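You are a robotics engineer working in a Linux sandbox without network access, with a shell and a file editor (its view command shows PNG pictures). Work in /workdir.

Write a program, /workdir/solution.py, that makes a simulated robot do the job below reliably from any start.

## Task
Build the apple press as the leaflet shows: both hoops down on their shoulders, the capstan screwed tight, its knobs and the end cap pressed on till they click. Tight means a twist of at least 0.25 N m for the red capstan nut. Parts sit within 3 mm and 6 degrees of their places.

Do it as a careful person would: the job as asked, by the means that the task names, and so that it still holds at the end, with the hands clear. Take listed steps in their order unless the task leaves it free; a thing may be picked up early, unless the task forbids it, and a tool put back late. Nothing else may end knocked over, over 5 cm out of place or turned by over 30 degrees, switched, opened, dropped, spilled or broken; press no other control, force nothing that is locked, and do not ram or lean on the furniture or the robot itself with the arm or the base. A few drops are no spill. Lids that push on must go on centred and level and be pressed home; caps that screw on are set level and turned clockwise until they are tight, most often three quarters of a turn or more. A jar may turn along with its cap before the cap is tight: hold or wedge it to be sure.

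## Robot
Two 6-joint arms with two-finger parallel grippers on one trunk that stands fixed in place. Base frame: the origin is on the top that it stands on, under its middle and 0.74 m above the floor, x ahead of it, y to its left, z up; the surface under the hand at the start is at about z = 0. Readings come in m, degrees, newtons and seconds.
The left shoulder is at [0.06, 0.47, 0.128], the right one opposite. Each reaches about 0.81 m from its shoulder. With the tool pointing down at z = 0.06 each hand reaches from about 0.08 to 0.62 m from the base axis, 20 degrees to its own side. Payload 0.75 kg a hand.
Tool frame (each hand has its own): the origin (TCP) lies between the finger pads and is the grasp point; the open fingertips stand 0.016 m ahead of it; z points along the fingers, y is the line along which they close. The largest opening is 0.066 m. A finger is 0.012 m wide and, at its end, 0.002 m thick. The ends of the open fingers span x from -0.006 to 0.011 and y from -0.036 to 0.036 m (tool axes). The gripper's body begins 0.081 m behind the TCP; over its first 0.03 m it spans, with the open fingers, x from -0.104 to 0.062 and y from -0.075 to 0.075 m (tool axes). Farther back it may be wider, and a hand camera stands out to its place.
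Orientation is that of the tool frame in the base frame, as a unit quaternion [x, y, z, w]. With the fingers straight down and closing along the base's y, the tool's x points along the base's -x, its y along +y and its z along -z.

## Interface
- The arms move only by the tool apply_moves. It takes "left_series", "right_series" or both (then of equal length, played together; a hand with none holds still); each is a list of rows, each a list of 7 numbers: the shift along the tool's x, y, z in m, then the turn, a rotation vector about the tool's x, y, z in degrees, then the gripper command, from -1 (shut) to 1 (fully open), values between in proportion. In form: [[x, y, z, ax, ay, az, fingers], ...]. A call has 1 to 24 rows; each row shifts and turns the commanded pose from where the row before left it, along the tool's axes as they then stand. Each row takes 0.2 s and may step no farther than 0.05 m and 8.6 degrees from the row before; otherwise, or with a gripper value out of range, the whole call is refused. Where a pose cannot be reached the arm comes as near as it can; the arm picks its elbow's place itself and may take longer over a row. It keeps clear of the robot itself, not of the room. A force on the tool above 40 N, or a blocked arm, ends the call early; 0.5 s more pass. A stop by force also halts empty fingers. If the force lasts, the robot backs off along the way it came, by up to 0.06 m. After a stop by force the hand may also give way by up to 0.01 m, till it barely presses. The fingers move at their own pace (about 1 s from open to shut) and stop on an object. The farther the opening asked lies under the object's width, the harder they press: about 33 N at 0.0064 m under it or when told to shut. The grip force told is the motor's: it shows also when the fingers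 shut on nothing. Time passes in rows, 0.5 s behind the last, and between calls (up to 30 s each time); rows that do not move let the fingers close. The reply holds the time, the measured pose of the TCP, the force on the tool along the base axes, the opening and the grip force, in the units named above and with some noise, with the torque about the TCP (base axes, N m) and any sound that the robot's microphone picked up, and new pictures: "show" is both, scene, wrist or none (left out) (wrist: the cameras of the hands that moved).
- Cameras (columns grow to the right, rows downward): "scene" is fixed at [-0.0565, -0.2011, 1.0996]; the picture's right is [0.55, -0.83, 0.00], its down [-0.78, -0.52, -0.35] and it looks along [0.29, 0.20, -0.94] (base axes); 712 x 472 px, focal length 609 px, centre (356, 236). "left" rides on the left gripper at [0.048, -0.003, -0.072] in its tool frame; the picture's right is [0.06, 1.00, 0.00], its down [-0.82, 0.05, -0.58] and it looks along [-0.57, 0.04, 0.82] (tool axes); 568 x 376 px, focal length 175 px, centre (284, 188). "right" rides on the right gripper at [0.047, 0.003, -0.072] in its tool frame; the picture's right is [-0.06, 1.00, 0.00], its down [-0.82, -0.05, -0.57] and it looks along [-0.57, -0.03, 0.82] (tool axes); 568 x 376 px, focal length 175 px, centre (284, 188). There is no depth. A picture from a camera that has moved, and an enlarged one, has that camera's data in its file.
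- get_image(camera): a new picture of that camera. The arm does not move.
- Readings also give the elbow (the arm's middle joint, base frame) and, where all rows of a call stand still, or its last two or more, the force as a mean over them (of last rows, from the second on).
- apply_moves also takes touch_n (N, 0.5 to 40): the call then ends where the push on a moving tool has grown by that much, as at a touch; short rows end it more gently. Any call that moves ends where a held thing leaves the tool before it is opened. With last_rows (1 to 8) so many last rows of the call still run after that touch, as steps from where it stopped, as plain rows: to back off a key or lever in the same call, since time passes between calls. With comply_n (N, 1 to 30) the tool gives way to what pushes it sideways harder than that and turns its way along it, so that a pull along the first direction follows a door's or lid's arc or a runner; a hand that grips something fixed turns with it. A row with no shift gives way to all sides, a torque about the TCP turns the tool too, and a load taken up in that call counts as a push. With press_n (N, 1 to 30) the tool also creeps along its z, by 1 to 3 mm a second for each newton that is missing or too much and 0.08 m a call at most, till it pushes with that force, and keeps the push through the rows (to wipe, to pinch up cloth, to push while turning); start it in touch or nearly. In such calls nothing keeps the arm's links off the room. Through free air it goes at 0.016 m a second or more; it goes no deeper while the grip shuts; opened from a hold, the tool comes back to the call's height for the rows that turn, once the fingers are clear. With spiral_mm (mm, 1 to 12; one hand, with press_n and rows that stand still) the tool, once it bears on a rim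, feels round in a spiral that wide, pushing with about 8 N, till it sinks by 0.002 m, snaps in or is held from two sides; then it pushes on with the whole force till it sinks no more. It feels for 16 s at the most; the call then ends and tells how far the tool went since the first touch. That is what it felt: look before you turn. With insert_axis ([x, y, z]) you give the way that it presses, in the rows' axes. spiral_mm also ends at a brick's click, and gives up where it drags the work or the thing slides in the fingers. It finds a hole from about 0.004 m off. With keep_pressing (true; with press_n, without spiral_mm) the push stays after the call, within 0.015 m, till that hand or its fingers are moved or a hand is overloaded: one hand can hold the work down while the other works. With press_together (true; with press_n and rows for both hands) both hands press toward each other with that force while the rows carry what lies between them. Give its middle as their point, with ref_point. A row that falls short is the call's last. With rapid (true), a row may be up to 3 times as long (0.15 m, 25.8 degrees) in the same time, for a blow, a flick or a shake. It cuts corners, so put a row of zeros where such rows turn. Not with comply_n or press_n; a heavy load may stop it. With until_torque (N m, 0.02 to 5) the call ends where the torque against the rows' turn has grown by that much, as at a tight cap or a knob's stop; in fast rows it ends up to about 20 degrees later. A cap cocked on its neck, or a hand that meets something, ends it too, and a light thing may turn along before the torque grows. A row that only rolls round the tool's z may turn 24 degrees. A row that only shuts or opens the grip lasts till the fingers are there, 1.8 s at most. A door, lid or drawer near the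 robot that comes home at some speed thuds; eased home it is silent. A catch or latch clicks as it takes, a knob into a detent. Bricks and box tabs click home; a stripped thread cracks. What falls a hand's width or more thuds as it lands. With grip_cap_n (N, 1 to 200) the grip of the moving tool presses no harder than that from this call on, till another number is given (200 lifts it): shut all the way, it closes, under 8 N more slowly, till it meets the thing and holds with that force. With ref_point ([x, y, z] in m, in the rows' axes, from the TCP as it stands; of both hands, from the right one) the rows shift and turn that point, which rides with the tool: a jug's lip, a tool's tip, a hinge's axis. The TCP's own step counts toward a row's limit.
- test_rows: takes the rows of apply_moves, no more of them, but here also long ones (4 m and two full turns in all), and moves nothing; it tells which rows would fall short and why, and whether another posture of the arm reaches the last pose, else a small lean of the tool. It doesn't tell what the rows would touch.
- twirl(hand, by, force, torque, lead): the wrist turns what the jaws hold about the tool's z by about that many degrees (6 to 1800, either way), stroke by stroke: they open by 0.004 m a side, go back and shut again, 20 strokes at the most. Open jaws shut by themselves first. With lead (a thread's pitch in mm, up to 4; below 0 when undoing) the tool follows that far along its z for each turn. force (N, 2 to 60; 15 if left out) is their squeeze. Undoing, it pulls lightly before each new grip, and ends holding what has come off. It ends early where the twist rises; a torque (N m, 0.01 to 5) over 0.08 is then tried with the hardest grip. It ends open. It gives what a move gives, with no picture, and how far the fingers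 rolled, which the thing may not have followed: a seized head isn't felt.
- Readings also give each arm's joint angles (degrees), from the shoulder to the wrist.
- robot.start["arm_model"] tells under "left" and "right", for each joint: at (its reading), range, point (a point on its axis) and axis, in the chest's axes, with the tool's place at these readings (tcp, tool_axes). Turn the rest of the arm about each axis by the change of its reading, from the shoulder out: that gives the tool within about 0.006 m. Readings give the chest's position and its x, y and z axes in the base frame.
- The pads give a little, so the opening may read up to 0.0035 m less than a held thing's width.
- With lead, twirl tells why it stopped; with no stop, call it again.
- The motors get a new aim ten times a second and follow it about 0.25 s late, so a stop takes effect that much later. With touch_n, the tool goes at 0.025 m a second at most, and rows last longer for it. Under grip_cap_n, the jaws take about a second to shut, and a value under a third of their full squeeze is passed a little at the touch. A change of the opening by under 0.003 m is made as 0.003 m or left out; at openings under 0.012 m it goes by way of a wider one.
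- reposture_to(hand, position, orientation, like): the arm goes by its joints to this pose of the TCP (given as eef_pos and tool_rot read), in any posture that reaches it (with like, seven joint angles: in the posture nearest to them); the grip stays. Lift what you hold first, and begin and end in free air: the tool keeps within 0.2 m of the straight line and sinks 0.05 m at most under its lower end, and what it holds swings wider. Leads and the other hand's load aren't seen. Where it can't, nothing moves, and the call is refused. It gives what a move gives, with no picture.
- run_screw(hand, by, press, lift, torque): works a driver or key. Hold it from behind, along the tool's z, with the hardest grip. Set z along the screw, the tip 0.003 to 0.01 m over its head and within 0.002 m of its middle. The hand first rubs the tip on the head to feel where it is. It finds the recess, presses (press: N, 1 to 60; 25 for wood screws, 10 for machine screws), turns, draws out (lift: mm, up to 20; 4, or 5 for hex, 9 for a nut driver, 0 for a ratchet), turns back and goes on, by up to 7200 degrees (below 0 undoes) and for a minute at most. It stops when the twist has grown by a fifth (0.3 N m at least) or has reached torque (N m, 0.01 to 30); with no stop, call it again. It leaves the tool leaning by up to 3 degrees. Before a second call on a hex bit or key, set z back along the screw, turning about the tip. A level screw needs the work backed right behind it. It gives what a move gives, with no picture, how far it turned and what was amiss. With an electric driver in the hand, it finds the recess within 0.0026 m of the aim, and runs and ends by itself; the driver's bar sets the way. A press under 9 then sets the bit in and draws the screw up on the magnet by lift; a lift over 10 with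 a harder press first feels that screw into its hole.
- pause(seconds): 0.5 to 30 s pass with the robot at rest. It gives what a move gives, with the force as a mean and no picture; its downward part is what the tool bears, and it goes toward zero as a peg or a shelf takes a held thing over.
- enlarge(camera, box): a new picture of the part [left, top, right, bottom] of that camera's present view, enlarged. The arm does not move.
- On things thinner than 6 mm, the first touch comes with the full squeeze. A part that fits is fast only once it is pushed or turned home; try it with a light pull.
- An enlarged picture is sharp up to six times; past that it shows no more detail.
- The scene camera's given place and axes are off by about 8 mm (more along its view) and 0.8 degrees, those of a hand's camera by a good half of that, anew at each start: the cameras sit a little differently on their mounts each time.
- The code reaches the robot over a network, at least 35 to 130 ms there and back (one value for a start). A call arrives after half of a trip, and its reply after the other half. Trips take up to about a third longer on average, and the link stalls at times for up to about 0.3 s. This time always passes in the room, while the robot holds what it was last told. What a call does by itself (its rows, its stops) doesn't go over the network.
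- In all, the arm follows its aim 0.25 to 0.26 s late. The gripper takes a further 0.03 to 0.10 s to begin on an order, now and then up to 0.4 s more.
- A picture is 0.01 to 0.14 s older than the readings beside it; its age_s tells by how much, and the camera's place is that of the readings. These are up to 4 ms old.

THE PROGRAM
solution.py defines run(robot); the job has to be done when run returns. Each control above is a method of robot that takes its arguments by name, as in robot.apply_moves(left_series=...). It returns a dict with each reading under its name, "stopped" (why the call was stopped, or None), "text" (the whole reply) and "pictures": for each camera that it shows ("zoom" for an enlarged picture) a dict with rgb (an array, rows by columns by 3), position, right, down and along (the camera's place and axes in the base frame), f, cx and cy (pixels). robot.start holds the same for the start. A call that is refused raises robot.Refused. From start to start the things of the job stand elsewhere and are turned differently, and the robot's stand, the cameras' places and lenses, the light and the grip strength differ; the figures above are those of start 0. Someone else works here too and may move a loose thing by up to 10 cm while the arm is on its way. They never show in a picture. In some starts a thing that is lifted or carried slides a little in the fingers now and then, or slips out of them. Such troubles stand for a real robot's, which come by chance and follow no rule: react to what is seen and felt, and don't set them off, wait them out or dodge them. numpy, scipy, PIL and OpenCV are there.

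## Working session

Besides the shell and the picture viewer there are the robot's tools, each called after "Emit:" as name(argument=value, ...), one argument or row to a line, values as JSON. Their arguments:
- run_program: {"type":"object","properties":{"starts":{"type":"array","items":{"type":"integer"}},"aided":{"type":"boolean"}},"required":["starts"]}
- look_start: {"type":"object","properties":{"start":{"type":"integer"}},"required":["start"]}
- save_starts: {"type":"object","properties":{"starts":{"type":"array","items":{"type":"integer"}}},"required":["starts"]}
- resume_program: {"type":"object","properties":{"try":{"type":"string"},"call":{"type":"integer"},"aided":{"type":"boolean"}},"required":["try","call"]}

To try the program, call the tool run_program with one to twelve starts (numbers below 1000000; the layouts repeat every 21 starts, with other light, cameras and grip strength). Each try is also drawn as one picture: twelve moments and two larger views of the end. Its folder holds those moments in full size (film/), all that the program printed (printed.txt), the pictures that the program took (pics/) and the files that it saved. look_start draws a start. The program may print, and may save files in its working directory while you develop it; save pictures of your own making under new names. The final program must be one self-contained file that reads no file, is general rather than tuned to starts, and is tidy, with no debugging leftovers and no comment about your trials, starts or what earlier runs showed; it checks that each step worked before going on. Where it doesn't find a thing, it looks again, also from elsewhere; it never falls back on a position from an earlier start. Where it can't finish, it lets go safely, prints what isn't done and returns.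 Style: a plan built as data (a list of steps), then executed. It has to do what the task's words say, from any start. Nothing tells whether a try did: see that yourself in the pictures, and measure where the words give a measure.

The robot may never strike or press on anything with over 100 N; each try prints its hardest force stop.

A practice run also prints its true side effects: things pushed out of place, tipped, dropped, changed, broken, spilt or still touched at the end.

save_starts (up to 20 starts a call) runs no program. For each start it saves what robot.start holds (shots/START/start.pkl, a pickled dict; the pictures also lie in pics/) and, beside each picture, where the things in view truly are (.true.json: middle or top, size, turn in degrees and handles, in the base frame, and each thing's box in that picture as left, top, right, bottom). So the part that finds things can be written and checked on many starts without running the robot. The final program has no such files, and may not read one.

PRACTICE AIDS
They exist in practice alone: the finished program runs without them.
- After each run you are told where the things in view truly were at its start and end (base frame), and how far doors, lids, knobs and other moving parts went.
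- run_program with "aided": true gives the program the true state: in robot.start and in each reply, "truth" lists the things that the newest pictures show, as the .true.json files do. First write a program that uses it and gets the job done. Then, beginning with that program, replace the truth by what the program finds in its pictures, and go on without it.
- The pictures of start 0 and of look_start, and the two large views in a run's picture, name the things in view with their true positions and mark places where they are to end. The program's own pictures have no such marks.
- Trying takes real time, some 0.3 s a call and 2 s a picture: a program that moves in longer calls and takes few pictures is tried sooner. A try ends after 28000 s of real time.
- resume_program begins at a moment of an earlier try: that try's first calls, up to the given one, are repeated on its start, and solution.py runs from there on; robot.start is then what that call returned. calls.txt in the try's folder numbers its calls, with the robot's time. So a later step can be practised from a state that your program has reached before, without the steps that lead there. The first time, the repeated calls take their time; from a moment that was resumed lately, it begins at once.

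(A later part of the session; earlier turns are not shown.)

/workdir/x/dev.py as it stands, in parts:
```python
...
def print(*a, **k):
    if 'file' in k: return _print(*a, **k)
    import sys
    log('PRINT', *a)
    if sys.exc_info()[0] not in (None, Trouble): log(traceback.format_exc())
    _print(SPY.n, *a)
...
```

```bash
cd /workdir && cat src/80_plan.py x/dev.py
```

```text
# ---------------------------------------------------------------- the job

POCKETS = np.array([turn(k * 45 * DEG * Z) @ shift(BASKET * MM, 0, SOLE * MM) for k in range(8)])
PINS = [shift(0.0521 * side, 0, 0.0159) for side in (1, -1)]


def pocket(pan, pose):
    return Seat(pan, pose[None], (RIM - SOLE) * MM, 0.008, doors=((0, 0, 0), (0.035, 0, 0.005), (0, 0, 0.085)))


def hardest_pocket(cell, kind):
    """The empty pocket that would be hardest to get at once all the others are filled."""
    staves = [Thing(STAVE, cell.pan.pose @ pose) for pose in POCKETS]
    filled = [thing for thing in cell.built if thing.kind is STAVE]
    ways, costs = Ways([thing for thing in cell.things() if thing not in filled] + staves), {}
    waiting = [thing.middle for thing in cell.loose if thing.kind is STAVE] or [cell.pan.middle]
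    far = {arm: np.mean(np.linalg.norm(waiting - arm.shoulder, axis=1) > 0.6) for arm in cell.arms}
    for k, stave in enumerate(staves):
        if all(np.linalg.norm(stave.middle - thing.middle) > 0.02 for thing in filled):
            costs[k] = np.inf
            for arm, grasp in sorted(itertools.product(cell.arms, STAVE.grasps), key=lambda pair: pair[1].penalty):
                extra = grasp.penalty + RELAY * far[arm]
                way = ways.put(arm, pocket(cell.pan, POCKETS[k]), STAVE, grasp, costs[k] - extra, stave)
                costs[k] = min(costs[k], extra + way.cost)
    return pocket(cell.pan, POCKETS[max(costs, key=costs.get)])


def on_axis(height, drop=0, clear=10):
    """A seat round the spindle, in mm: how high it is, how far the part may slide to it, and the room to line it up."""
    def seat(cell, kind):
        staves = tuple(thing for thing in cell.built if thing.kind is STAVE and kind in (BLACK_HOOP, SILVER_HOOP))
        poses = np.array([flat(0, 0, yaw, height * MM) for yaw in np.arange(0, 360, 15) * DEG])
        return Seat(cell.pan, poses, (SPINDLE_TOP - height) * MM, drop * MM, clear * MM, yielding=staves)
    return seat


def free_pin(cell, kind):
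    nut = next(thing for thing in cell.built if thing.kind is CAPSTAN)
    knobs = [thing.pose[:3, 3] for thing in cell.built if thing.kind is KNOB]
    pins = [pin for pin in PINS if all(np.linalg.norm((nut.pose @ pin)[:3, 3] - knob) > 0.03 for knob in knobs)]
    return Seat(nut, np.concatenate([pin @ kind.twins for pin in pins]), 0.0161)


@dataclass
class Step:
    title: str
    kind: Kind
    seat: Callable          # picks the seat for the part
    put: Callable           # brings the held part into it
    finish: Callable        # gets the part home, and checks that it is


PLAN = [
    Step('drain plate', DRAIN, on_axis(SOLE, 90), Placing.insert, slide_home),
    *(Step(f'stave {number}', STAVE, hardest_pocket, Placing.insert, slide_home) for number in range(1, 9)),
    Step('black hoop', BLACK_HOOP, on_axis(58, 35, 18), Placing.drape, slide_home),
    Step('silver hoop', SILVER_HOOP, on_axis(100, 10.5, 18), Placing.drape, slide_home),
    Step('press plate', PRESS_PLATE, on_axis(44, 80), Placing.insert, slide_home),
    Step('lower block', BLOCK, on_axis(72, 60), Placing.insert, slide_home),
    Step('upper block', BLOCK, on_axis(100, 30), Placing.insert, slide_home),
    Step('washer', WASHER, on_axis(128, 30), Placing.insert, slide_home),
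    Step('capstan', CAPSTAN, on_axis(147, 10), Placing.insert, screw_down),
    Step('first knob', KNOB, free_pin, Placing.insert, click_home),
    Step('second knob', KNOB, free_pin, Placing.insert, click_home),
    Step('end cap', CAP, on_axis(160), Placing.insert, click_home),
]
FAULTS = (Trouble, ValueError, cv2.error)       # a picture or a fit that makes no sense raises one of the last two


def clear_hands(cell):
    """Gets both hands out of whatever they are in, and empty to their places at the sides."""
    for arm in sorted(cell.arms, key=lambda arm: bool(arm.load)):
        if not arm.parked:
            arm.anchor()
            if not arm.load and arm.fingers == 0:
                arm.grip(arm.opening + RELEASE)
            for _ in range(4):
                if Space(cell.things()).room(arm, arm.joints[None], arm.opening, arm.load)[0][0] < 0.012:
                    draw_back(arm, Z if arm.load else None)
        if arm.load:
            put_aside(cell, arm)
        cell.park(arm)


def perform(cell, step):
    """Carries out a step; after a mishap it looks at everything afresh and goes on from what it finds."""
    part = None
    for arm in cell.arms:
        arm.failures = []
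    for attempt in range(7):
        try:
            if attempt:
                clear_hands(cell)
                picture = cell.survey()
                if part and part not in cell.built and step.kind in cell.missing(0) and see(cell, part).rating > SURE:
                    cell.built.append(part)
                cell.take_stock(picture)
            if part not in cell.built:
                seat = step.seat(cell, step.kind)
                placing = Placing(cell, fetch(cell, step.kind, seat), seat)
                part = Thing(step.kind, placing.place)
                step.put(placing)
                part.pose = placing.place
                cell.built.append(part)
                let_go(placing.arm)
            step.finish(cell, part)
            return
        except (*FAULTS, cell.robot.Refused) as fault:
            print(f'{step.title}: {fault}')
            for arm in cell.arms:
                arm.failures.append(arm.tool())
    raise Trouble(f'gave up at the {step.title}')


def run(robot):
    cell, steps = Cell(robot), list(PLAN)
    try:
        cell.begin()
        while steps:
            perform(cell, steps[0])
            steps.pop(0)
    except (*FAULTS, robot.Refused) as fault:
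        print(fault)
    for _ in range(3):
        with contextlib.suppress(*FAULTS, robot.Refused):
            clear_hands(cell)
    print('Not done: ' + ', '.join(step.title for step in steps) + '.' if steps else 'The press is built.')


# ======================= development harness (not part of the final program)
import os, pickle, time, traceback, base64
np.set_printoptions(precision=2, suppress=True, linewidth=220)
KINDS = {k.name: k for k in LOOSE + [PAN, LEAFLET, RACK, STAND]}
STATE = None
Picture.rgb = property(lambda s: s.smooth.astype(np.uint8))
class Spy:
    def __init__(s, robot, calls=0):
        s.r, s.start, s.Refused, s.n, s.t = robot, robot.start, robot.Refused, calls, robot.start['time']
        global SPY; SPY = s; os.makedirs('dbg', exist_ok=True)
    def __getattr__(s, name):
        def call(**k):
            r = getattr(s.r, name)(**k); s.n += 1; s.t = r.get('time', s.t); s.last = r
            if name not in ('enlarge', 'get_image'):
                hs = [h for h in ('left', 'right') if h + '_series' in k] or [k.get('hand', 'left')]; h = hs[0]
                o = {a: (np.round(b, 3).tolist() if isinstance(b, (list, float)) else b) for a, b in k.items() if 'series' not in a and name != 'reposture_to'}
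                extra = [l for l in r['text'].split('\n') if not l.startswith(('left_', 'right_', 'time', 'chest', 'left joints', 'right joints'))]
                log(f"  {name[:5]} {'+'.join(x[0] for x in hs)} n={len(k.get(h + '_series', []))} {o or ''} p={np.array(r[h + '_eef_pos']) * 1000} F={np.array(r.get(h + '_mean force', r[h + '_ft_force']))} T={np.array(r[h + '_ft_torque'])} o={r[h + '_opening'] * 1000:.1f} {' '.join(extra)[:300]}")
            return r
        return call
def log(*a):
    with open('log.txt', 'a') as f: print(f'{SPY.n} {SPY.t:.0f}s', *a, file=f)
def overlay(name, pic, items, note=''):
    k = min(1, 1100 / pic.size[0]); im = cv2.resize(pic.rgb, None, fx=k, fy=k, interpolation=cv2.INTER_AREA)
    for mesh, pose, bl in items:
        o = Outline(pic, mesh, pose, bl, 3, most=400); m = o.match(np.zeros(len(o.pixels)), 1.2)[2]
        for p, v in zip(o.pixels, m):
            u, w = np.round((p + .5) * k - .5).astype(int); im[w, u] = (0, 255, 0) if v > .3 else (0, 120, 255)
    cv2.putText(im, f'{SPY.n} {name} {note}', (4, 14), 0, .5, (255, 255, 0), 1, 16)
    cv2.imwrite(f'dbg/{SPY.n:04d}_{name}.jpg', im[..., ::-1], [1, 93])
def fmt(pose): s = six_of(pose); return f'{s[:3] / MM}{s[3:] / DEG}'
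_sight, _gauge, _review = Cell.sight, Cell.gauge, Cell.review
def sight_(s, arm, pic, thing, *a, **k):
    t0, p0 = arm.tool(), thing.pose; r = _sight(s, arm, pic, thing, *a, **k)
    log(f'sight {thing.kind.name} {r:.2f} tool moved {(arm.tool() - t0)[:3, 3] / MM} {rotvec(arm.tool() @ inv(t0)) / DEG} thing {(thing.pose - p0)[:2, 3] / MM} {wrap(yaw_of(thing.pose) - yaw_of(p0)) / DEG:.1f}')
    items = [(thing.kind.mesh, inv(pic.pose) @ thing.pose, pic.covers + s.blockers(pic, thing.middle, thing))]
    if arm.load: items.append((*pic.covers[1], pic.covers[:1]))
    overlay('sight', pic, items, f'{r:.2f}'); return r
def gauge_(s, arm, pic, *a, **k):
    p0 = arm.load.pose; r = _gauge(s, arm, pic, *a, **k)
    log(f'gauge {arm.load.kind.name} {r:.2f} {fmt(shift(*-PAD) @ arm.load.pose @ inv(p0) @ shift(*PAD))}')
    overlay('gauge', pic, [(*pic.covers[1], pic.covers[:1])], f'{r:.2f}'); return r
def review_(s, pic, *a, **k):
    was = {t: t.pose for t in s.loose}; _review(s, pic, *a, **k)
    log('review: lost', [(t.kind.name, (t.middle * 1000).round().tolist()) for t in was if t not in s.loose], 'new', [(t.kind.name, round(float(t.rating), 2), (t.middle * 1000).round().tolist()) for t in s.loose if t not in was],
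        'moved', np.array([np.linalg.norm((t.pose - was[t])[:3, 3]) / MM for t in was if t.pose is not was[t]]).round(), 'missing', [k.name for k in s.missing()])
    overlay('review', pic, [(t.kind.mesh, inv(pic.pose) @ t.pose, pic.covers) for t in s.things() if t.kind is not STAND and pic.inside(pic.project(t.middle)) and carry(inv(pic.pose), t.middle)[2] > .06])
Cell.sight, Cell.gauge, Cell.review = sight_, gauge_, review_
_examine = Cell.examine
def examine_(s, arm, thing, *a, **k):
    r = _examine(s, arm, thing, *a, **k)
    log(f'examine {thing.kind.name} {r.rating:.2f} moved {fmt(inv(thing.pose) @ r.pose)} at {fmt(inv(s.pan.pose) @ r.pose)}')
    pic = s.last_shot; overlay('examine', pic, [(thing.kind.mesh, inv(pic.pose) @ r.pose, pic.covers + s.blockers(pic, thing.middle, thing))], f'{r.rating:.2f}'); return r
_shoot = Cell.shoot
def shoot_(s, arm, *a, **k):
    s.last_shot = _shoot(s, arm, *a, **k); os.makedirs('rec', exist_ok=True); save(s, arm.side, 'rec/'); return s.last_shot
Cell.examine, Cell.shoot = examine_, shoot_
_send = Arm.send
def send_(s, *a, **k):
    r = _send(s, *a, **k)
    if True:
        P = s.nominal(s.joints + 1e-5 * np.eye(7, 6)); J = np.array([np.r_[(p - P[6])[:3, 3], rotvec(p @ inv(P[6]))] for p in P[:6]]) / 1e-5
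        with open('kp.txt', 'a') as f: print(SPY.n, int(s.side == 'right') + 2 * s.adrift, *s.joints, *(s.aim - s.joints), *(J @ np.r_[s.force, s.torque]), file=f)
    return r
Arm.send = send_
_follow = Arm.follow
def follow_(s, path, *a, **k):
    r = _follow(s, path, *a, **k); log(f'    miss {(s.tool(path[-1]) - s.tool())[:3, 3] / MM} q {(path[-1] - s.joints) / DEG} at {(s.joints / DEG).round()}'); return r
Arm.follow = follow_
def pack(v):
    if isinstance(v, Lag): return {'lag': dict(vars(v))}
    if isinstance(v, Thing): return ('thing', v.kind.name, v.pose, v.rating)
    return [pack(u) for u in v] if isinstance(v, list) else v
def unpack(v):
    if isinstance(v, dict) and 'lag' in v: l = Lag(); vars(l).update(v['lag']); return l
    if isinstance(v, tuple) and len(v) == 4 and isinstance(v[0], str) and v[0] == 'thing': return Thing(KINDS[v[1]], v[2], v[3])
    return [unpack(u) for u in v] if isinstance(v, list) else v
def save(cell, tag, where=''):
    st = dict(n=SPY.n, tag=tag, cell={k: pack(v) for k, v in vars(cell).items() if k not in ('robot', 'arms', 'last_shot')},
              arms=[{k: pack(v) for k, v in vars(a).items() if k not in ('robot', 'lens', 'reply')} for a in cell.arms],
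              pics={a.side: dict(f=a.lens.f, cx=a.lens.centre[0] + .5, cy=a.lens.centre[1] + .5, size=a.lens.size) for a in cell.arms})
    pickle.dump(st, open(f'{where}state_{SPY.n:04d}.pkl', 'wb'))
    if not where: log('=====', tag)
def restore(robot, st):
    cell = Cell.__new__(Cell); cell.robot = robot; vars(cell).update({k: unpack(v) for k, v in st['cell'].items()}); cell.arms = []; vars(cell).setdefault('gain', 1); cell.bench = cell.fixed[0]
    for d in st['arms']:
        a = Arm.__new__(Arm); a.failures = []; a.gain = 1; vars(a).update({k: unpack(v) for k, v in d.items()}); a.robot = robot; p = st['pics'][a.side]
        a.lens = Picture(dict(p, rgb=np.zeros((*p['size'][::-1], 3), np.uint8), right=X, down=Y, along=Z, position=0 * X)); cell.arms.append(a)
    return cell
def opening(robot):
    """The cell, fresh or restored."""
    if STATE:
        st = pickle.loads(base64.b64decode(STATE)); cell = restore(Spy(robot, st['n']), st)
        for a in cell.arms: a.read(robot.start); vars(a).setdefault('sighted', None)
        return cell
    cell = Cell(Spy(robot)); cell.begin(); log('errors', *[f'{a.errors[:6] / DEG} {a.errors[6:9] / MM} {a.errors[12:15] / MM} {a.errors[15:] / DEG} lag {(a.lag.sizes.T / DEG).round(2).tolist()}' for a in cell.arms])
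    save(cell, 'begun'); return cell
def snap(cell, name='snap', size=0.13, z=0.08):
    pic = Picture(cell.robot.get_image(camera='scene')['pictures']['scene']); pic.pose = pic.told @ cell.askew
    c = pic.project(cell.pan.pose[:3, 3] + z * Z); h = np.array([1.5, 1]) * size * pic.f / 1.05
    r = cell.robot.enlarge(camera='scene', box=np.clip(np.r_[c - h, c + h], 0, np.r_[pic.size, pic.size]).tolist())
    cv2.imwrite(f'dbg/{SPY.n:04d}_{name}.jpg', r['pictures']['zoom']['rgb'][..., ::-1], [1, 93])
    if 'truth' in r: log('truth', [(t['name'][:9], np.round(carry(inv(cell.pan.pose), t['centre']) * 1000).tolist(), t['tilt']) for t in r['truth'] if np.linalg.norm((t['centre'] - cell.pan.pose[:3, 3])[:2]) < .1 and ('stave' not in t['name'] or abs(t['centre'][2] - .075) > .001) and 'pan' not in t['name']])
_print = print
def print(*a, **k):
    if 'file' in k: return _print(*a, **k)
    import sys
    log('PRINT', *a)
    if sys.exc_info()[0] not in (None, Trouble): log(traceback.format_exc())
    _print(SPY.n, *a)
for _n in ('line_up', 'feel_in', 'insert', 'drape'):
    def _w(f, n):
        def g(s, *a, **k):
            r = f(s, *a, **k); log(n, r, s.offset() / MM, 'tilt', rotvec(inv(s.place) @ s.arm.tool() @ s.arm.load.pose) / DEG, 'drop', s.choice.drop, s.choice.door); return r
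        return g
    setattr(Placing, _n, _w(getattr(Placing, _n), _n))
for _s in PLAN: _s.put = getattr(Placing, _s.put.__name__)
_take = take
def take(cell, arm, thing, grasp):
    log('TAKE', arm.side, thing.kind.name, fmt(thing.pose), 'tool z', (thing.pose @ grasp.pose)[:3, 2], 'w', grasp.width); return _take(cell, arm, thing, grasp)
_clear = clear_hands
def clear_hands(cell):
    save(cell, 'clearing'); _clear(cell); snap(cell)
def experiment(cell):
    try:
        for step in PLAN[len(cell.built):]:
            perform(cell, step); save(cell, step.title + ' done')
        print('BUILT')
    finally:
        clear_hands(cell)
def run(robot):
    try:
        experiment(opening(robot))
    except Exception as e:
        log(traceback.format_exc()); print('EXC', repr(e)[:200])
    log('cpu', time.process_time())
```

```bash
cd /workdir && grep -h -i errors runs/0{36,40,53}_*/log.txt | cut -c1-230 | head -5; ls runs/053_start62 runs/053_start62/dbg | head -60
```

```text
111 140s errors [ 0.54 -0.11  0.49 -2.75  0.5  -2.47] [ 0.95 -0.53  1.03] [ 0.27 -3.11 -1.08] [-0.11 -0.15  0.01 -0.16 -0.   -0.17  0.02 -0.02  0.4   0.11  0.25 -0.03] lag [[0.01, -0.74, -0.56, 0.53, -0.14, 0.08], [0.33, 0.57, 0.4
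102 111s errors [-1.58  0.11 -0.83  2.19  2.34  0.48] [ 0.99  0.85 -1.85] [ 0.33 -0.83 -1.86] [ 0.2   0.08  0.27  0.04  0.39 -0.18  0.07  0.07  0.2   0.04  0.4  -0.09] lag [[0.0, -0.8, -0.49, 0.64, -0.19, 0.01], [0.24, 0.48, 0.44,
102 116s errors [ 0.64 -0.44  0.72 -0.33 -0.5   0.24] [-3.32  0.53  0.27] [-0.24 -0.28  1.8 ] [-0.51 -0.17 -0.09 -0.13 -0.12 -0.14 -0.04  0.08  0.32  0.37  0.21 -0.23] lag [[-0.01, -0.74, -0.58, 0.52, -0.14, 0.02], [0.3, 0.47, 0.4
117 173s errors [ 0.07  0.25  0.17  1.02 -0.06 -1.2 ] [-1.59  0.17 -2.17] [ 0.14 -1.21  1.26] [-0.31 -0.33  0.03 -0.05 -0.45 -0.04  0.21 -0.01  0.49  0.04  0.32  0.18] lag [[0.01, -0.75, -0.57, 0.53, -0.12, 0.05], [0.34, 0.55, 0.5
100 112s errors [-0.65  0.01  0.32  0.83  1.11 -1.51] [ 1.84  1.78 -0.92] [ 0.18 -1.32 -0.19] [-0.08 -0.19  0.08 -0.06  0.06 -0.11  0.14 -0.12  0.34  0.07  0.3   0.05] lag [[0.05, -0.86, -0.42, 0.56, -0.17, 0.03], [0.28, 0.46, 0.3
runs/053_start62:
calls.txt
dbg
film
film.png
kp.txt
log.txt
pics
printed.txt
rec
solution.py
state_0100.pkl
state_0129.pkl
state_0155.pkl
state_0180.pkl
state_0188.pkl
state_0223.pkl
state_0293.pkl
state_0315.pkl
state_0342.pkl
state_0369.pkl
state_0381.pkl
state_0414.pkl
state_0448.pkl
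state_0481.pkl
state_0552.pkl
state_0565.pkl
state_0599.pkl
state_0601.pkl
state_0602.pkl
state_0603.pkl
state_0604.pkl
state_0605.pkl

runs/053_start62/dbg:
0100_review.jpg
0104_review.jpg
0105_sight.jpg
0111_gauge.jpg
0114_gauge.jpg
0114_sight.jpg
0116_gauge.jpg
0116_sight.jpg
0129_examine.jpg
0129_sight.jpg
0136_review.jpg
0137_sight.jpg
0142_gauge.jpg
0145_gauge.jpg
0145_sight.jpg
0147_gauge.jpg
0147_sight.jpg
0155_examine.jpg
0155_sight.jpg
0158_review.jpg
0159_sight.jpg
0164_gauge.jpg
0167_gauge.jpg
0167_sight.jpg
0169_gauge.jpg
```

```bash
cd /workdir && cat > st_err.py <<'E'
import glob, pickle, numpy as np, sys
np.set_printoptions(precision=1, suppress=True, linewidth=200)
rows=[]
for d in sorted(glob.glob('runs/0[3-9]*_start*')):
    fs=sorted(glob.glob(d+'/state_*.pkl'))
    if not fs: continue
    st=pickle.load(open(fs[0],'rb'))
    if st['tag']!='begun': continue
    for a in st['arms']:
        e=a['errors']; rows.append(np.r_[e[6:9]*1e3, np.degrees(e[9:12]), e[12:15]*1e3])
        if np.abs(e[6:9]).max()>0.0045 or np.abs(e[12:15]).max()>0.004: print(d, a['side'], rows[-1])
rows=np.array(rows); print(len(rows), rows.mean(0), rows.std(0), np.abs(rows).max(0))
E
python3 st_err.py; ls runs/053_start62/pics | head -30; head -30 runs/053_start62/calls.txt
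```

```text
runs/032_start0 left [ 4.3 -1.7 -2.3  0.3  0.4 -0.1 -6.6 -1.1 -1.9]
runs/032_start0 right [ 1.5 -4.6 -4.9  0.3  0.8  0.   5.5  3.8 -0.7]
runs/032_start1 right [-9.4 -0.3  3.6  0.5 -0.2  0.3  0.   2.2  1.6]
runs/032_start10 right [-0.9 -5.4 -1.6 -0.3 -0.5  0.3 -3.7  0.2 -1.5]
runs/032_start2 left [-7.3  6.8  1.2 -0.2 -0.   0.3 -0.5 -0.9  0.1]
runs/032_start2 right [ 0.1  2.2 -5.2 -0.1  0.2 -0.   0.3  0.7 -1.9]
runs/032_start3 right [ 5.2 -2.6 -7.2  0.5  0.1  0.2 -1.7 -2.2 -1. ]
runs/032_start4 right [-2.2 -1.1  6.5 -0.5  0.6  0.  -0.2  2.6 -0. ]
runs/032_start5 left [-3.9 -0.4 -6.6 -0.1  0.2 -0.1  0.5 -1.5 -0.8]
runs/032_start5 right [-1.6  6.6 -2.2 -0.3  0.1 -0.   0.   2.   0. ]
runs/032_start8 left [ 7.8  0.6 -7.2 -0.5  0.1  0.   0.3  1.7 -1.3]
runs/032_start8 right [ 1.   1.2 -5.5 -0.1  0.1  0.3  0.  -2.2  1. ]
runs/032_start9 right [-2.3 -2.2 -1.2 -0.2  0.2  0.1  0.1  4.2  0.1]
runs/033_start0 right [ 1.5 -4.5 -4.9  0.3  1.   0.2  0.3  3.6 -1.1]
runs/033_start1 right [-9.4 -0.3  3.6  0.5 -0.1  0.4 -0.   2.5  1.9]
runs/033_start12 left [ 0.6  0.7 -6.   0.   0.  -0.  -0.3 -2.2 -0.6]
runs/033_start12 right [-6.4  1.   0.8 -0.1  0.6 -0.4  0.1  2.5  1.4]
runs/033_start13 left [ 5.   3.3  0.6 -0.3  0.5 -0.8  0.3 -2.5  0.6]
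runs/033_start15 left [-1.9  4.6 10.3 -0.2  0.6 -0.5  0.3 -1.1 -0.4]
runs/033_start15 right [ 2.   1.8 -7.7  0.3  0.5  0.4  0.3  0.9 -0.5]
runs/033_start3 right [ 5.2 -2.6 -7.2  0.5  0.1  0.2 -3.9 -2.  -2.3]
runs/033_start5 left [-3.8 -0.4 -6.7 -0.1  0.2 -0.1  0.6 -1.4 -1.5]
runs/033_start5 right [-1.5  6.6 -2.3 -0.4  0.1 -0.1 -1.6  1.9  1. ]
runs/033_start8 left [ 7.9  0.6 -7.2 -0.5  0.2  0.   1.3  1.7 -1.4]
runs/033_start8 right [ 1.1  1.2 -5.6 -0.1  0.1  0.3 -0.9 -2.2  0.8]
runs/036_start16 right [-0.3  4.8 -5.9 -0.6  0.3  0.4  0.3  2.7 -0.2]
runs/036_start17 right [-0.4 -5.5 -3.3  0.6 -0.1  0.3 -0.2  0.6  1.1]
runs/036_start18 right [-6.3 -3.1 -1.2  0.   0.2  0.2  0.   0.6  0.3]
runs/036_start20 right [ 3.3  3.2 -7.4 -0.6  0.5  0.2 -0.4  0.9  0.5]
runs/036_start27 right [-5.7 -1.6  2.1  0.2 -0.   0.5  0.2 -0.5  0.4]
runs/036_start28 left [-5.7 -0.8  5.3 -0.5  0.4 -0.2 -0.2  1.8 -0.3]
runs/036_start32 left [ 3.3 -1.4 -9.9  0.4  0.1 -0.4  0.4 -1.4  0.4]
runs/036_start34 right [ 4.2  3.5 -6.2 -0.1  0.2  0.4 -0.4  0.7 -1.4]
runs/036_start36 left [ 0.  -2.1 -5.6 -0.2  0.2  0.4 -0.  -0.3  0.4]
runs/040_start21 left [-2.  -0.6 -7.5 -0.   0.4  0.2  0.2 -4.2 -0.9]
runs/040_start21 right [ 3.2  0.1 -6.8  0.3  0.2 -0.2  0.5  3.5 -0.1]
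runs/040_start22 right [ 2.  -3.4 -9.9  0.   0.  -0.2 -0.2  1.5  1.2]
runs/040_start24 left [-0.2 -1.3 -8.7 -0.1  0.5 -0.4  5.3  2.6 -1.7]
runs/040_start24 right [ 1.2  1.3 -2.5  0.1  0.1  0.2 -6.1 -2.2 -1.3]
runs/040_start26 left [-5.4 -1.4 -5.5  0.8  0.8 -0.2  0.3 -2.1 -1.7]
runs/040_start26 right [-3.6 -1.1 -4.9 -0.1  0.  -0.1 -0.5  1.4 -0.1]
runs/040_start28 left [-5.7 -0.8  5.3 -0.5  0.4 -0.2 -0.2  1.3 -1.7]
runs/040_start29 right [-7.1 -0.8  3.4 -0.7  0.4  0.4 -0.3 -0.8 -0.9]
runs/040_start30 left [ 2.4  0.9 -4.9 -0.3 -0.1 -0.  -0.  -4.7 -0.1]
runs/040_start30 right [ 2.  -1.8 -8.9  0.4  0.9  0.1 -0.   3.9 -1.4]
runs/040_start31 right [ 0.3  1.6 -8.   0.6 -0.3  0.  -4.5 -1.   0. ]
runs/040_start33 right [-0.3  1.7 -6.9  0.3 -0.1  0.1  0.   1.4  2.1]
runs/040_start35 left [-9.2  0.6  8.7  0.2  0.  -0.  -0.2 -1.9 -0.1]
runs/040_start37 left [-4.   5.5 -0.7 -0.1  0.8 -0.1  0.2 -2.3  1.1]
runs/040_start37 right [ 1.7 -1.1 -4.6 -0.1  0.3 -0.3  0.   1.8  1. ]
runs/040_start38 left [ 4.   0.2 -6.9  0.2  0.3  0.1  0.2 -0.3 -1.7]
runs/040_start38 right [-1.3  4.7  0.2 -0.5  0.4  0.2 -0.3  0.2  0.3]
runs/049_start0 left [  4.3  -1.6  -2.3   0.2   0.2  -0.1 -10.   -4.2  -3.5]
runs/049_start0 right [ 1.5 -4.6 -4.9  0.2  0.9 -0.   7.1  6.  -0.2]
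runs/049_start21 left [-2.  -0.6 -7.5 -0.   0.4  0.2  0.2 -4.  -1.2]
runs/049_start21 right [ 3.2  0.1 -6.8  0.3  0.2 -0.2  0.5  3.4  0.3]
runs/049_start22 right [ 2.  -3.4 -9.9  0.   0.1 -0.2 -0.1  2.3  0.5]
runs/049_start26 left [-5.4 -1.4 -5.5  0.9  0.9 -0.2  0.4 -2.6 -1.4]
runs/049_start26 right [-3.6 -1.1 -4.9 -0.1  0.1 -0.1 -0.5  1.8 -0.9]
runs/049_start36 left [ 0.  -2.1 -5.6 -0.2  0.2  0.5 -0.  -0.7 -0.1]
runs/050_start0 right [ 1.5 -4.5 -4.9  0.4  0.9  0.2  0.3  3.7 -0. ]
runs/050_start21 left [-2.  -0.6 -7.5  0.   0.4  0.2  0.2 -4.7 -1.1]
runs/050_start21 right [ 3.2  0.1 -6.8  0.3  0.2 -0.2  0.5  3.8 -0.7]
runs/050_start36 left [ 0.  -2.1 -5.6 -0.1  0.2  0.5 -0.  -0.7  0.3]
runs/053_start50 right [  0.5   1.6 -10.6   0.9   0.2  -0.5   0.1  -1.8  -0.1]
runs/053_start51 left [-2.2 -5.   1.7  0.4 -0.  -0.4  0.1 -3.6 -0.8]
runs/053_start51 right [ 2.7 -0.7 -6.2  0.   0.4  0.   0.4  5.1 -2.8]
runs/053_start52 left [ 2.7  3.2 -0.8 -0.6  0.4 -0.   8.   1.4  0.9]
runs/053_start52 right [ 2.8  2.2 -6.8 -0.8  0.4 -0.9 -0.6 -1.7 -0.9]
runs/053_start55 right [ 5.3  1.3 -6.7 -0.2  0.   0.2 -0.4  1.7 -1.8]
runs/053_start56 left [ 2.1  0.4 -4.9  0.4  0.2  0.3 -0.6 -1.4 -0.1]
runs/053_start57 left [-4.9 -0.9 -1.   0.7  0.2  0.5  0.2 -1.1 -0.5]
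runs/053_start60 right [ -1.6   2.4 -10.    0.4  -0.2  -0.2   0.2   1.1   0.9]
runs/053_start61 right [-3.   2.1 -5.3  0.5  0.2 -0.3  0.1  1.3 -0.2]
runs/053_start62 left [-4.7 -1.5  0.1 -0.1  0.4 -0.1  5.  -5.   0.4]
runs/053_start62 right [ -3.6  -1.1 -10.1   1.   -0.6   1.1   2.4   2.   -6.5]
140 [-0.5  0.1 -2.3 -0.   0.2  0.   0.1 -0.  -0.4] [3.4 2.5 4.1 0.3 0.3 0.3 1.9 2.2 1.2] [ 9.4  6.8 10.6  1.   1.   1.1 10.   6.   6.5]
000_left.json
000_left.png
000_right.json
000_right.png
000_scene.json
000_scene.png
006_scene.json
006_scene.png
007_zoom.json
007_zoom.png
008_zoom.json
008_zoom.png
009_zoom.json
009_zoom.png
010_zoom.json
010_zoom.png
011_zoom.json
011_zoom.png
012_zoom.json
012_zoom.png
013_zoom.json
013_zoom.png
014_zoom.json
014_zoom.png
015_zoom.json
015_zoom.png
016_zoom.json
016_zoom.png
017_zoom.json
017_zoom.png
1 0.8 s reposture_to
2 6.1 s apply_moves
3 6.8 s reposture_to
4 10.2 s apply_moves
5 10.3 s get_image
6 10.3 s enlarge
7 10.4 s enlarge
8 10.4 s enlarge
9 10.5 s enlarge
10 10.6 s enlarge
11 10.6 s enlarge
12 10.7 s enlarge
13 10.8 s enlarge
14 10.8 s enlarge
15 10.9 s enlarge
16 11.0 s enlarge
17 11.1 s enlarge
18 11.1 s enlarge
19 11.2 s enlarge
20 11.2 s enlarge
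21 11.3 s enlarge
22 13.6 s apply_moves
23 14.6 s apply_moves
24 14.7 s enlarge
25 16.0 s apply_moves
26 17.0 s apply_moves
27 17.0 s enlarge
28 18.3 s apply_moves
29 19.2 s apply_moves
30 19.3 s enlarge
```

```bash
cd /workdir && cat src/25_parts.py
```

```text
# ---------------------------------------------------------------- the parts (sizes in mm)

FLOOR, SOLE, RIM, SPINDLE_TOP, BASKET = 24.3, 26.0, 42.8, 172.0, 46.0


def pan_mesh():
    solids = [lathe('red', [(88, 19), (91.7, 21.7), (91.7, 38.8), (87.6, 38.8), (87.6, FLOOR), (69.8, FLOOR), (69.8, RIM),
                            (66.2, RIM), (66.2, FLOOR), (5.5, FLOOR), (5.5, 69)], sides=40),
              lathe('steel', [(5.9, 69), (5.9, 164), (4.8, SPINDLE_TOP)], sides=16),
              lathe('red', [(6.7, 88), (6.7, 112)], pose=shift(z=27) @ turn(-90 * DEG * Y), sides=16)]
    for k in range(8):
        solids.append(box('red', (42.5, 45.3), (-17.3, 17.3), (FLOOR, RIM), turn(k * 45 * DEG * Z)))
        solids.append(prism('red', [(43.6, 0), (64.4, -8.6), (64.4, 8.6)], FLOOR, 41.9, turn((k + 0.5) * 45 * DEG * Z)))
    return Mesh(*solids)


def stave_mesh():
    """Its origin is the foot of the flat face, and x points out of the basket."""
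    def ring(radius, z, half=16.05, face=0.0):
        back = [(np.sqrt(radius ** 2 - y ** 2) - BASKET, y, z) for y in np.linspace(-half, half, 5)]
        return [(face, half, z), (face, -half, z), *back]

    steps = [(65.05, 0), (65.05, 31), (61.05, 31.1), (61.05, 72.8), (57.05, 73.8), (57.05, 91), (53.05, 97.1, 14.55, 1.45)]
    return Mesh(([ring(*step) for step in steps], False, 'oak'))


def capstan_mesh():
    arm = [(52.2 + 8.4 * np.cos(a), 8.4 * np.sin(a)) for a in np.linspace(-90, 90, 7) * DEG] + [(10, 8.4), (10, -8.4)]
    solids = [tube('red', 6.5, 15.5, 0, 20, 24)]
    for side in (np.eye(4), turn(np.pi * Z)):
        solids.append(prism('red', arm, 7.2, 15.9, side))
        solids.append(lathe('steel', [(3.95, 15.9), (3.95, 30.3), (2.5, 32)], pose=side @ shift(52.1), sides=12))
    return Mesh(*solids)


def finger_mesh(opening, whole=True):
    """Both fingers in the tool's frame: their wedges and, if whole, the loops that hide part of the view."""
    solids = []
    for side in (1, -1):
        rings = []
        for back in (0, 70):
            low, high, z = -1.9 - 0.343 * back, 8.4 + 0.195 * back, 14.7 - back
            inner = opening / MM / 2 - 0.15 + 0.092 * back
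            outer = inner + 0.5 + 0.356 * back
            rings.append([(low, side * inner, z), (high, side * inner, z), (high, side * outer, z), (low, side * outer, z)])
        solids.append((rings, False, 'black'))
        if whole:
            solids.append(box('black', (10, 33), side * (opening / MM / 2 + np.array([3, 30])), (-62, -41)))
    return Mesh(*solids)


def stand_mesh():
    """The robot's fixed parts: the pole in the middle and the feet of both arms."""
    solids = [lathe('steel', [(56, 0), (56, 25), (34, 35), (34, 80)], sides=12),
              lathe('steel', [(27, 0), (32, 680)], pose=shift(3, 0, 60) @ turn(-17.3 * DEG * Y), sides=8)]
    for side in (1, -1):
        solids.append(lathe('black', [(110, 0), (110, 15), (72, 20), (72, 170)], pose=shift(60, 470 * side), sides=16))
        solids.append(box('black', (-125, 0), (side * 410, side * 530), (0, 65)))
    return Mesh(*solids)


def guard_mesh():
    """The room round those parts that the robot won't let a hand into."""
    solids = [lathe('steel', [(63, 0), (63, 51), (42, 52), (42, 89)], sides=16),
              lathe('steel', [(37, 0), (37, 680)], pose=shift(-5, 0, 60) @ turn(-16 * DEG * Y), sides=12)]
    for side in (1, -1):
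        solids.append(lathe('black', [(112, 0), (112, 100), (72, 101), (72, 170)], pose=shift(60, 470 * side), sides=24))
        solids.append(box('black', (-125, 0), (side * 400, side * 540), (0, 75)))
    return Mesh(*solids)


def rack_mesh(lit=False):
    """The rack that the staves came in, or only those faces of it that lie in the light."""
    solids = [box('beech', (-12, 12), (-103, 103), (7, 8)) if lit else box('beech', (-58, 58), (-105, 105), (0, 8))]
    low = 19.9 if lit else 8
    for side in (1, -1):
        solids += [box('beech', side * np.array(xs), (-105, 105), (low, 21.7)) for xs in ((17.2, 24.8), (47.3, 54.9))]
        solids += [box('beech', (side * 24.8, side * 47.3), (y - 4.9, y + 4.9), (low, 20)) for y in range(-100, 101, 50)]
    return Mesh(*solids)


PAD = np.array([3.3, 0, 11]) * MM       # where the fingertips bear, in the tool's frame
LEANS = np.arange(-60, 61, 10) * DEG
ACROSS = np.r_[-130:-49:10, 50:131:10] * DEG        # leans for a part that lies on its side


@dataclass
class Grasp:
    pose: np.ndarray        # of the tool in the part's frame
    width: float
    penalty: float = 0.0


def grasps(point, width, spins=(0,), leans=LEANS, penalty=0.0, blind=0.0):
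    """Grasps at a point (mm). At spin 0 the fingers close along y; the tool leans about that line.

    Upright grasps are best, and those are worst at which the fingers hide the part from the hand's camera.
    Those at which the part hides the spindle cost blind more.
    """
    return [Grasp(shift(*np.multiply(point, MM)) @ turn(spin * DEG * Z) @ turn((np.pi - lean) * Y) @ shift(*-PAD), width * MM,
                  penalty + 0.7 * lean ** 2 + 1.2 * np.exp(-(lean / DEG / 20 + 1.5) ** 2) + blind * (lean < 15 * DEG))
            for spin in spins for lean in leans]


def endwise(point, width, leans=(0,)):
    """Grasps at which the fingers close along the z of a part that lies on its side; the leans are in degrees."""
    return [Grasp(shift(*np.multiply(point, MM)) @ turn(side * 90 * DEG * X) @ turn(lean * DEG * Y) @ shift(*-PAD),
                  width * MM, 2.0)
            for side in (1, -1) for lean in leans]


def resting(mesh, tip):
    """The mesh's pose on a top after it has tipped about x and y by these angles, with its middle over the origin."""
    pose = turn(tip[1] * DEG * Y) @ turn(tip[0] * DEG * X)
    middle = carry(pose, mesh.middle)
    return shift(-middle[0], -middle[1], -carry(pose, mesh.points)[:, 2].min()) @ pose


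@dataclass(eq=False)
class Kind:
    name: str
    mesh: Mesh
    tint: str
    count: int = 1
    turns: int = 24         # how many turns about its axis leave it the same; 24 stands for round
    trim: str = ''          # the tint of its smaller pieces
    grasps: list = field(default_factory=list)
    tips: tuple = ()        # the turns by which it can lie on its side
    low_grasps: list = field(default_factory=list)      # more grasps for it then

    def __post_init__(self):
        self.rests = [np.eye(4)] + [resting(self.mesh, tip) for tip in self.tips]
        self.height = self.mesh.points[:, 2].max()
        self.skin = self.mesh.skin(2.5 * MM if self.mesh.radius < 0.2 else 8 * MM)
        self.twins = np.array([turn(2 * np.pi * k / self.turns * Z) for k in range(self.turns)])


STAND = Kind('stand', stand_mesh(), 'black', turns=1)
STAND.skin = guard_mesh().skin(8 * MM)
PAN = Kind('pan', pan_mesh(), 'red', turns=1)
LEAFLET = Kind('leaflet', Mesh(box('paper', (0, 298), (-210, 210), (0, 1), turn(-59 * DEG * Y))), 'pale', turns=1)
RACK = Kind('rack', rack_mesh(), 'wood', turns=2)
DRAIN = Kind('drain plate', Mesh(lathe('steel', [(7.4, 0), (40.8, 0), (40.8, 3), (12.8, 3), (12.8, 18), (7.4, 18)], True)),
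             'pale', grasps=grasps((0, 0, 12.5), 25.6, blind=0.8))
STAVE = Kind('stave', stave_mesh(), 'wood', 8, 1, tips=((90, 0), (-90, 0), (0, -90), (0, 83.6)),
             grasps=grasps((5.5, 0, 83), 11, (90, -90)) + grasps((4.5, 0, 83), 32.1, (0, 180), penalty=1.5),
             low_grasps=grasps((7.5, 0, 60), 15, (90, -90), ACROSS) + grasps((9, 0, 60), 32.1, (0, 180), ACROSS)
             + grasps((5, 0, 60), 32.1, (0, 180), ACROSS))
BLACK_HOOP = Kind('black hoop', Mesh(tube('black', 62, 65, 0, 18, 48)), 'black', grasps=grasps((0, 63.5, 13), 3, (0, 180)))
SILVER_HOOP = Kind('silver hoop', Mesh(tube('steel', 58, 60.7, 0, 13, 48)), 'pale', grasps=grasps((0, 59.3, 8.5), 2.7, (0, 180)))
PRESS_PLATE = Kind('press plate', Mesh(tube('ply', 7, 40.4, 0, 16), tube('red', 7, 17.8, 16, 28)), 'wood',
                   trim='red', grasps=grasps((0, 0, 24), 35.6, blind=0.8))
BLOCK = Kind('block', Mesh(tube('beech', 6.9, 24, 0, 28)), 'wood', 2, tips=((0, 90),),
             grasps=grasps((0, 0, 20), 48), low_grasps=grasps((0, 0, 15), 48, leans=ACROSS) + endwise((0, 0, 14), 28))
WASHER = Kind('washer', Mesh(tube('brass', 7.2, 16.6, 0, 9)), 'brass', grasps=grasps((0, 0, 6.5), 33.2))
CAPSTAN = Kind('capstan', capstan_mesh(), 'red', turns=2, trim='pale', tips=((90, 0), (90, 7), (90, -7), (137, 0)),
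               grasps=grasps((0, 0, 13), 31), low_grasps=endwise((32, 0, 11.5), 8.7, (-30, -15, 0, 15, 165, 180, 195, 210))
               + grasps((0, 0, -1.2), 31, (90, -90), ACROSS[np.abs(ACROSS) > 85 * DEG], penalty=1.0))
KNOB = Kind('knob', Mesh(lathe('walnut', [(4, 14), (4, 0), (10.3, 0), (10.3, 16.8), (11.76, 26.2), (8.8, 32.6), (3.6, 33.9)],
                               sides=24)), 'wood', 2, tips=((0, 86.8),),
            grasps=grasps((0, 0, 12), 20.6), low_grasps=grasps((0, 0, 12), 20.6, leans=ACROSS) + endwise((0, 0, 17), 33.9))
CAP = Kind('end cap', Mesh(lathe('black', [(10.5, 0), (10.5, 12.6), (10.1, 13.8), (9, 14.8), (7.4, 15.5), (5.5, 15.8)])), 'black',
           tips=((0, 90),), grasps=grasps((0, 0, 8.5), 21),
           low_grasps=grasps((0, 0, 7), 21, leans=ACROSS) + endwise((0, 0, 7.9), 15.8))
LOOSE = [PRESS_PLATE, CAPSTAN, BLACK_HOOP, SILVER_HOOP, DRAIN, BLOCK, WASHER, STAVE, KNOB, CAP]


@dataclass(eq=False)
class Thing:
    kind: Kind
    pose: np.ndarray
    rating: float = 1.0     # how well it matched the last picture that showed it

    @property
    def middle(self):
        return carry(self.pose, self.kind.mesh.middle)

    @property
    def points(self):
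        return carry(self.pose, self.kind.mesh.points)

    @property
    def upright(self):
        return self.pose[2, 2] > 0.9
```

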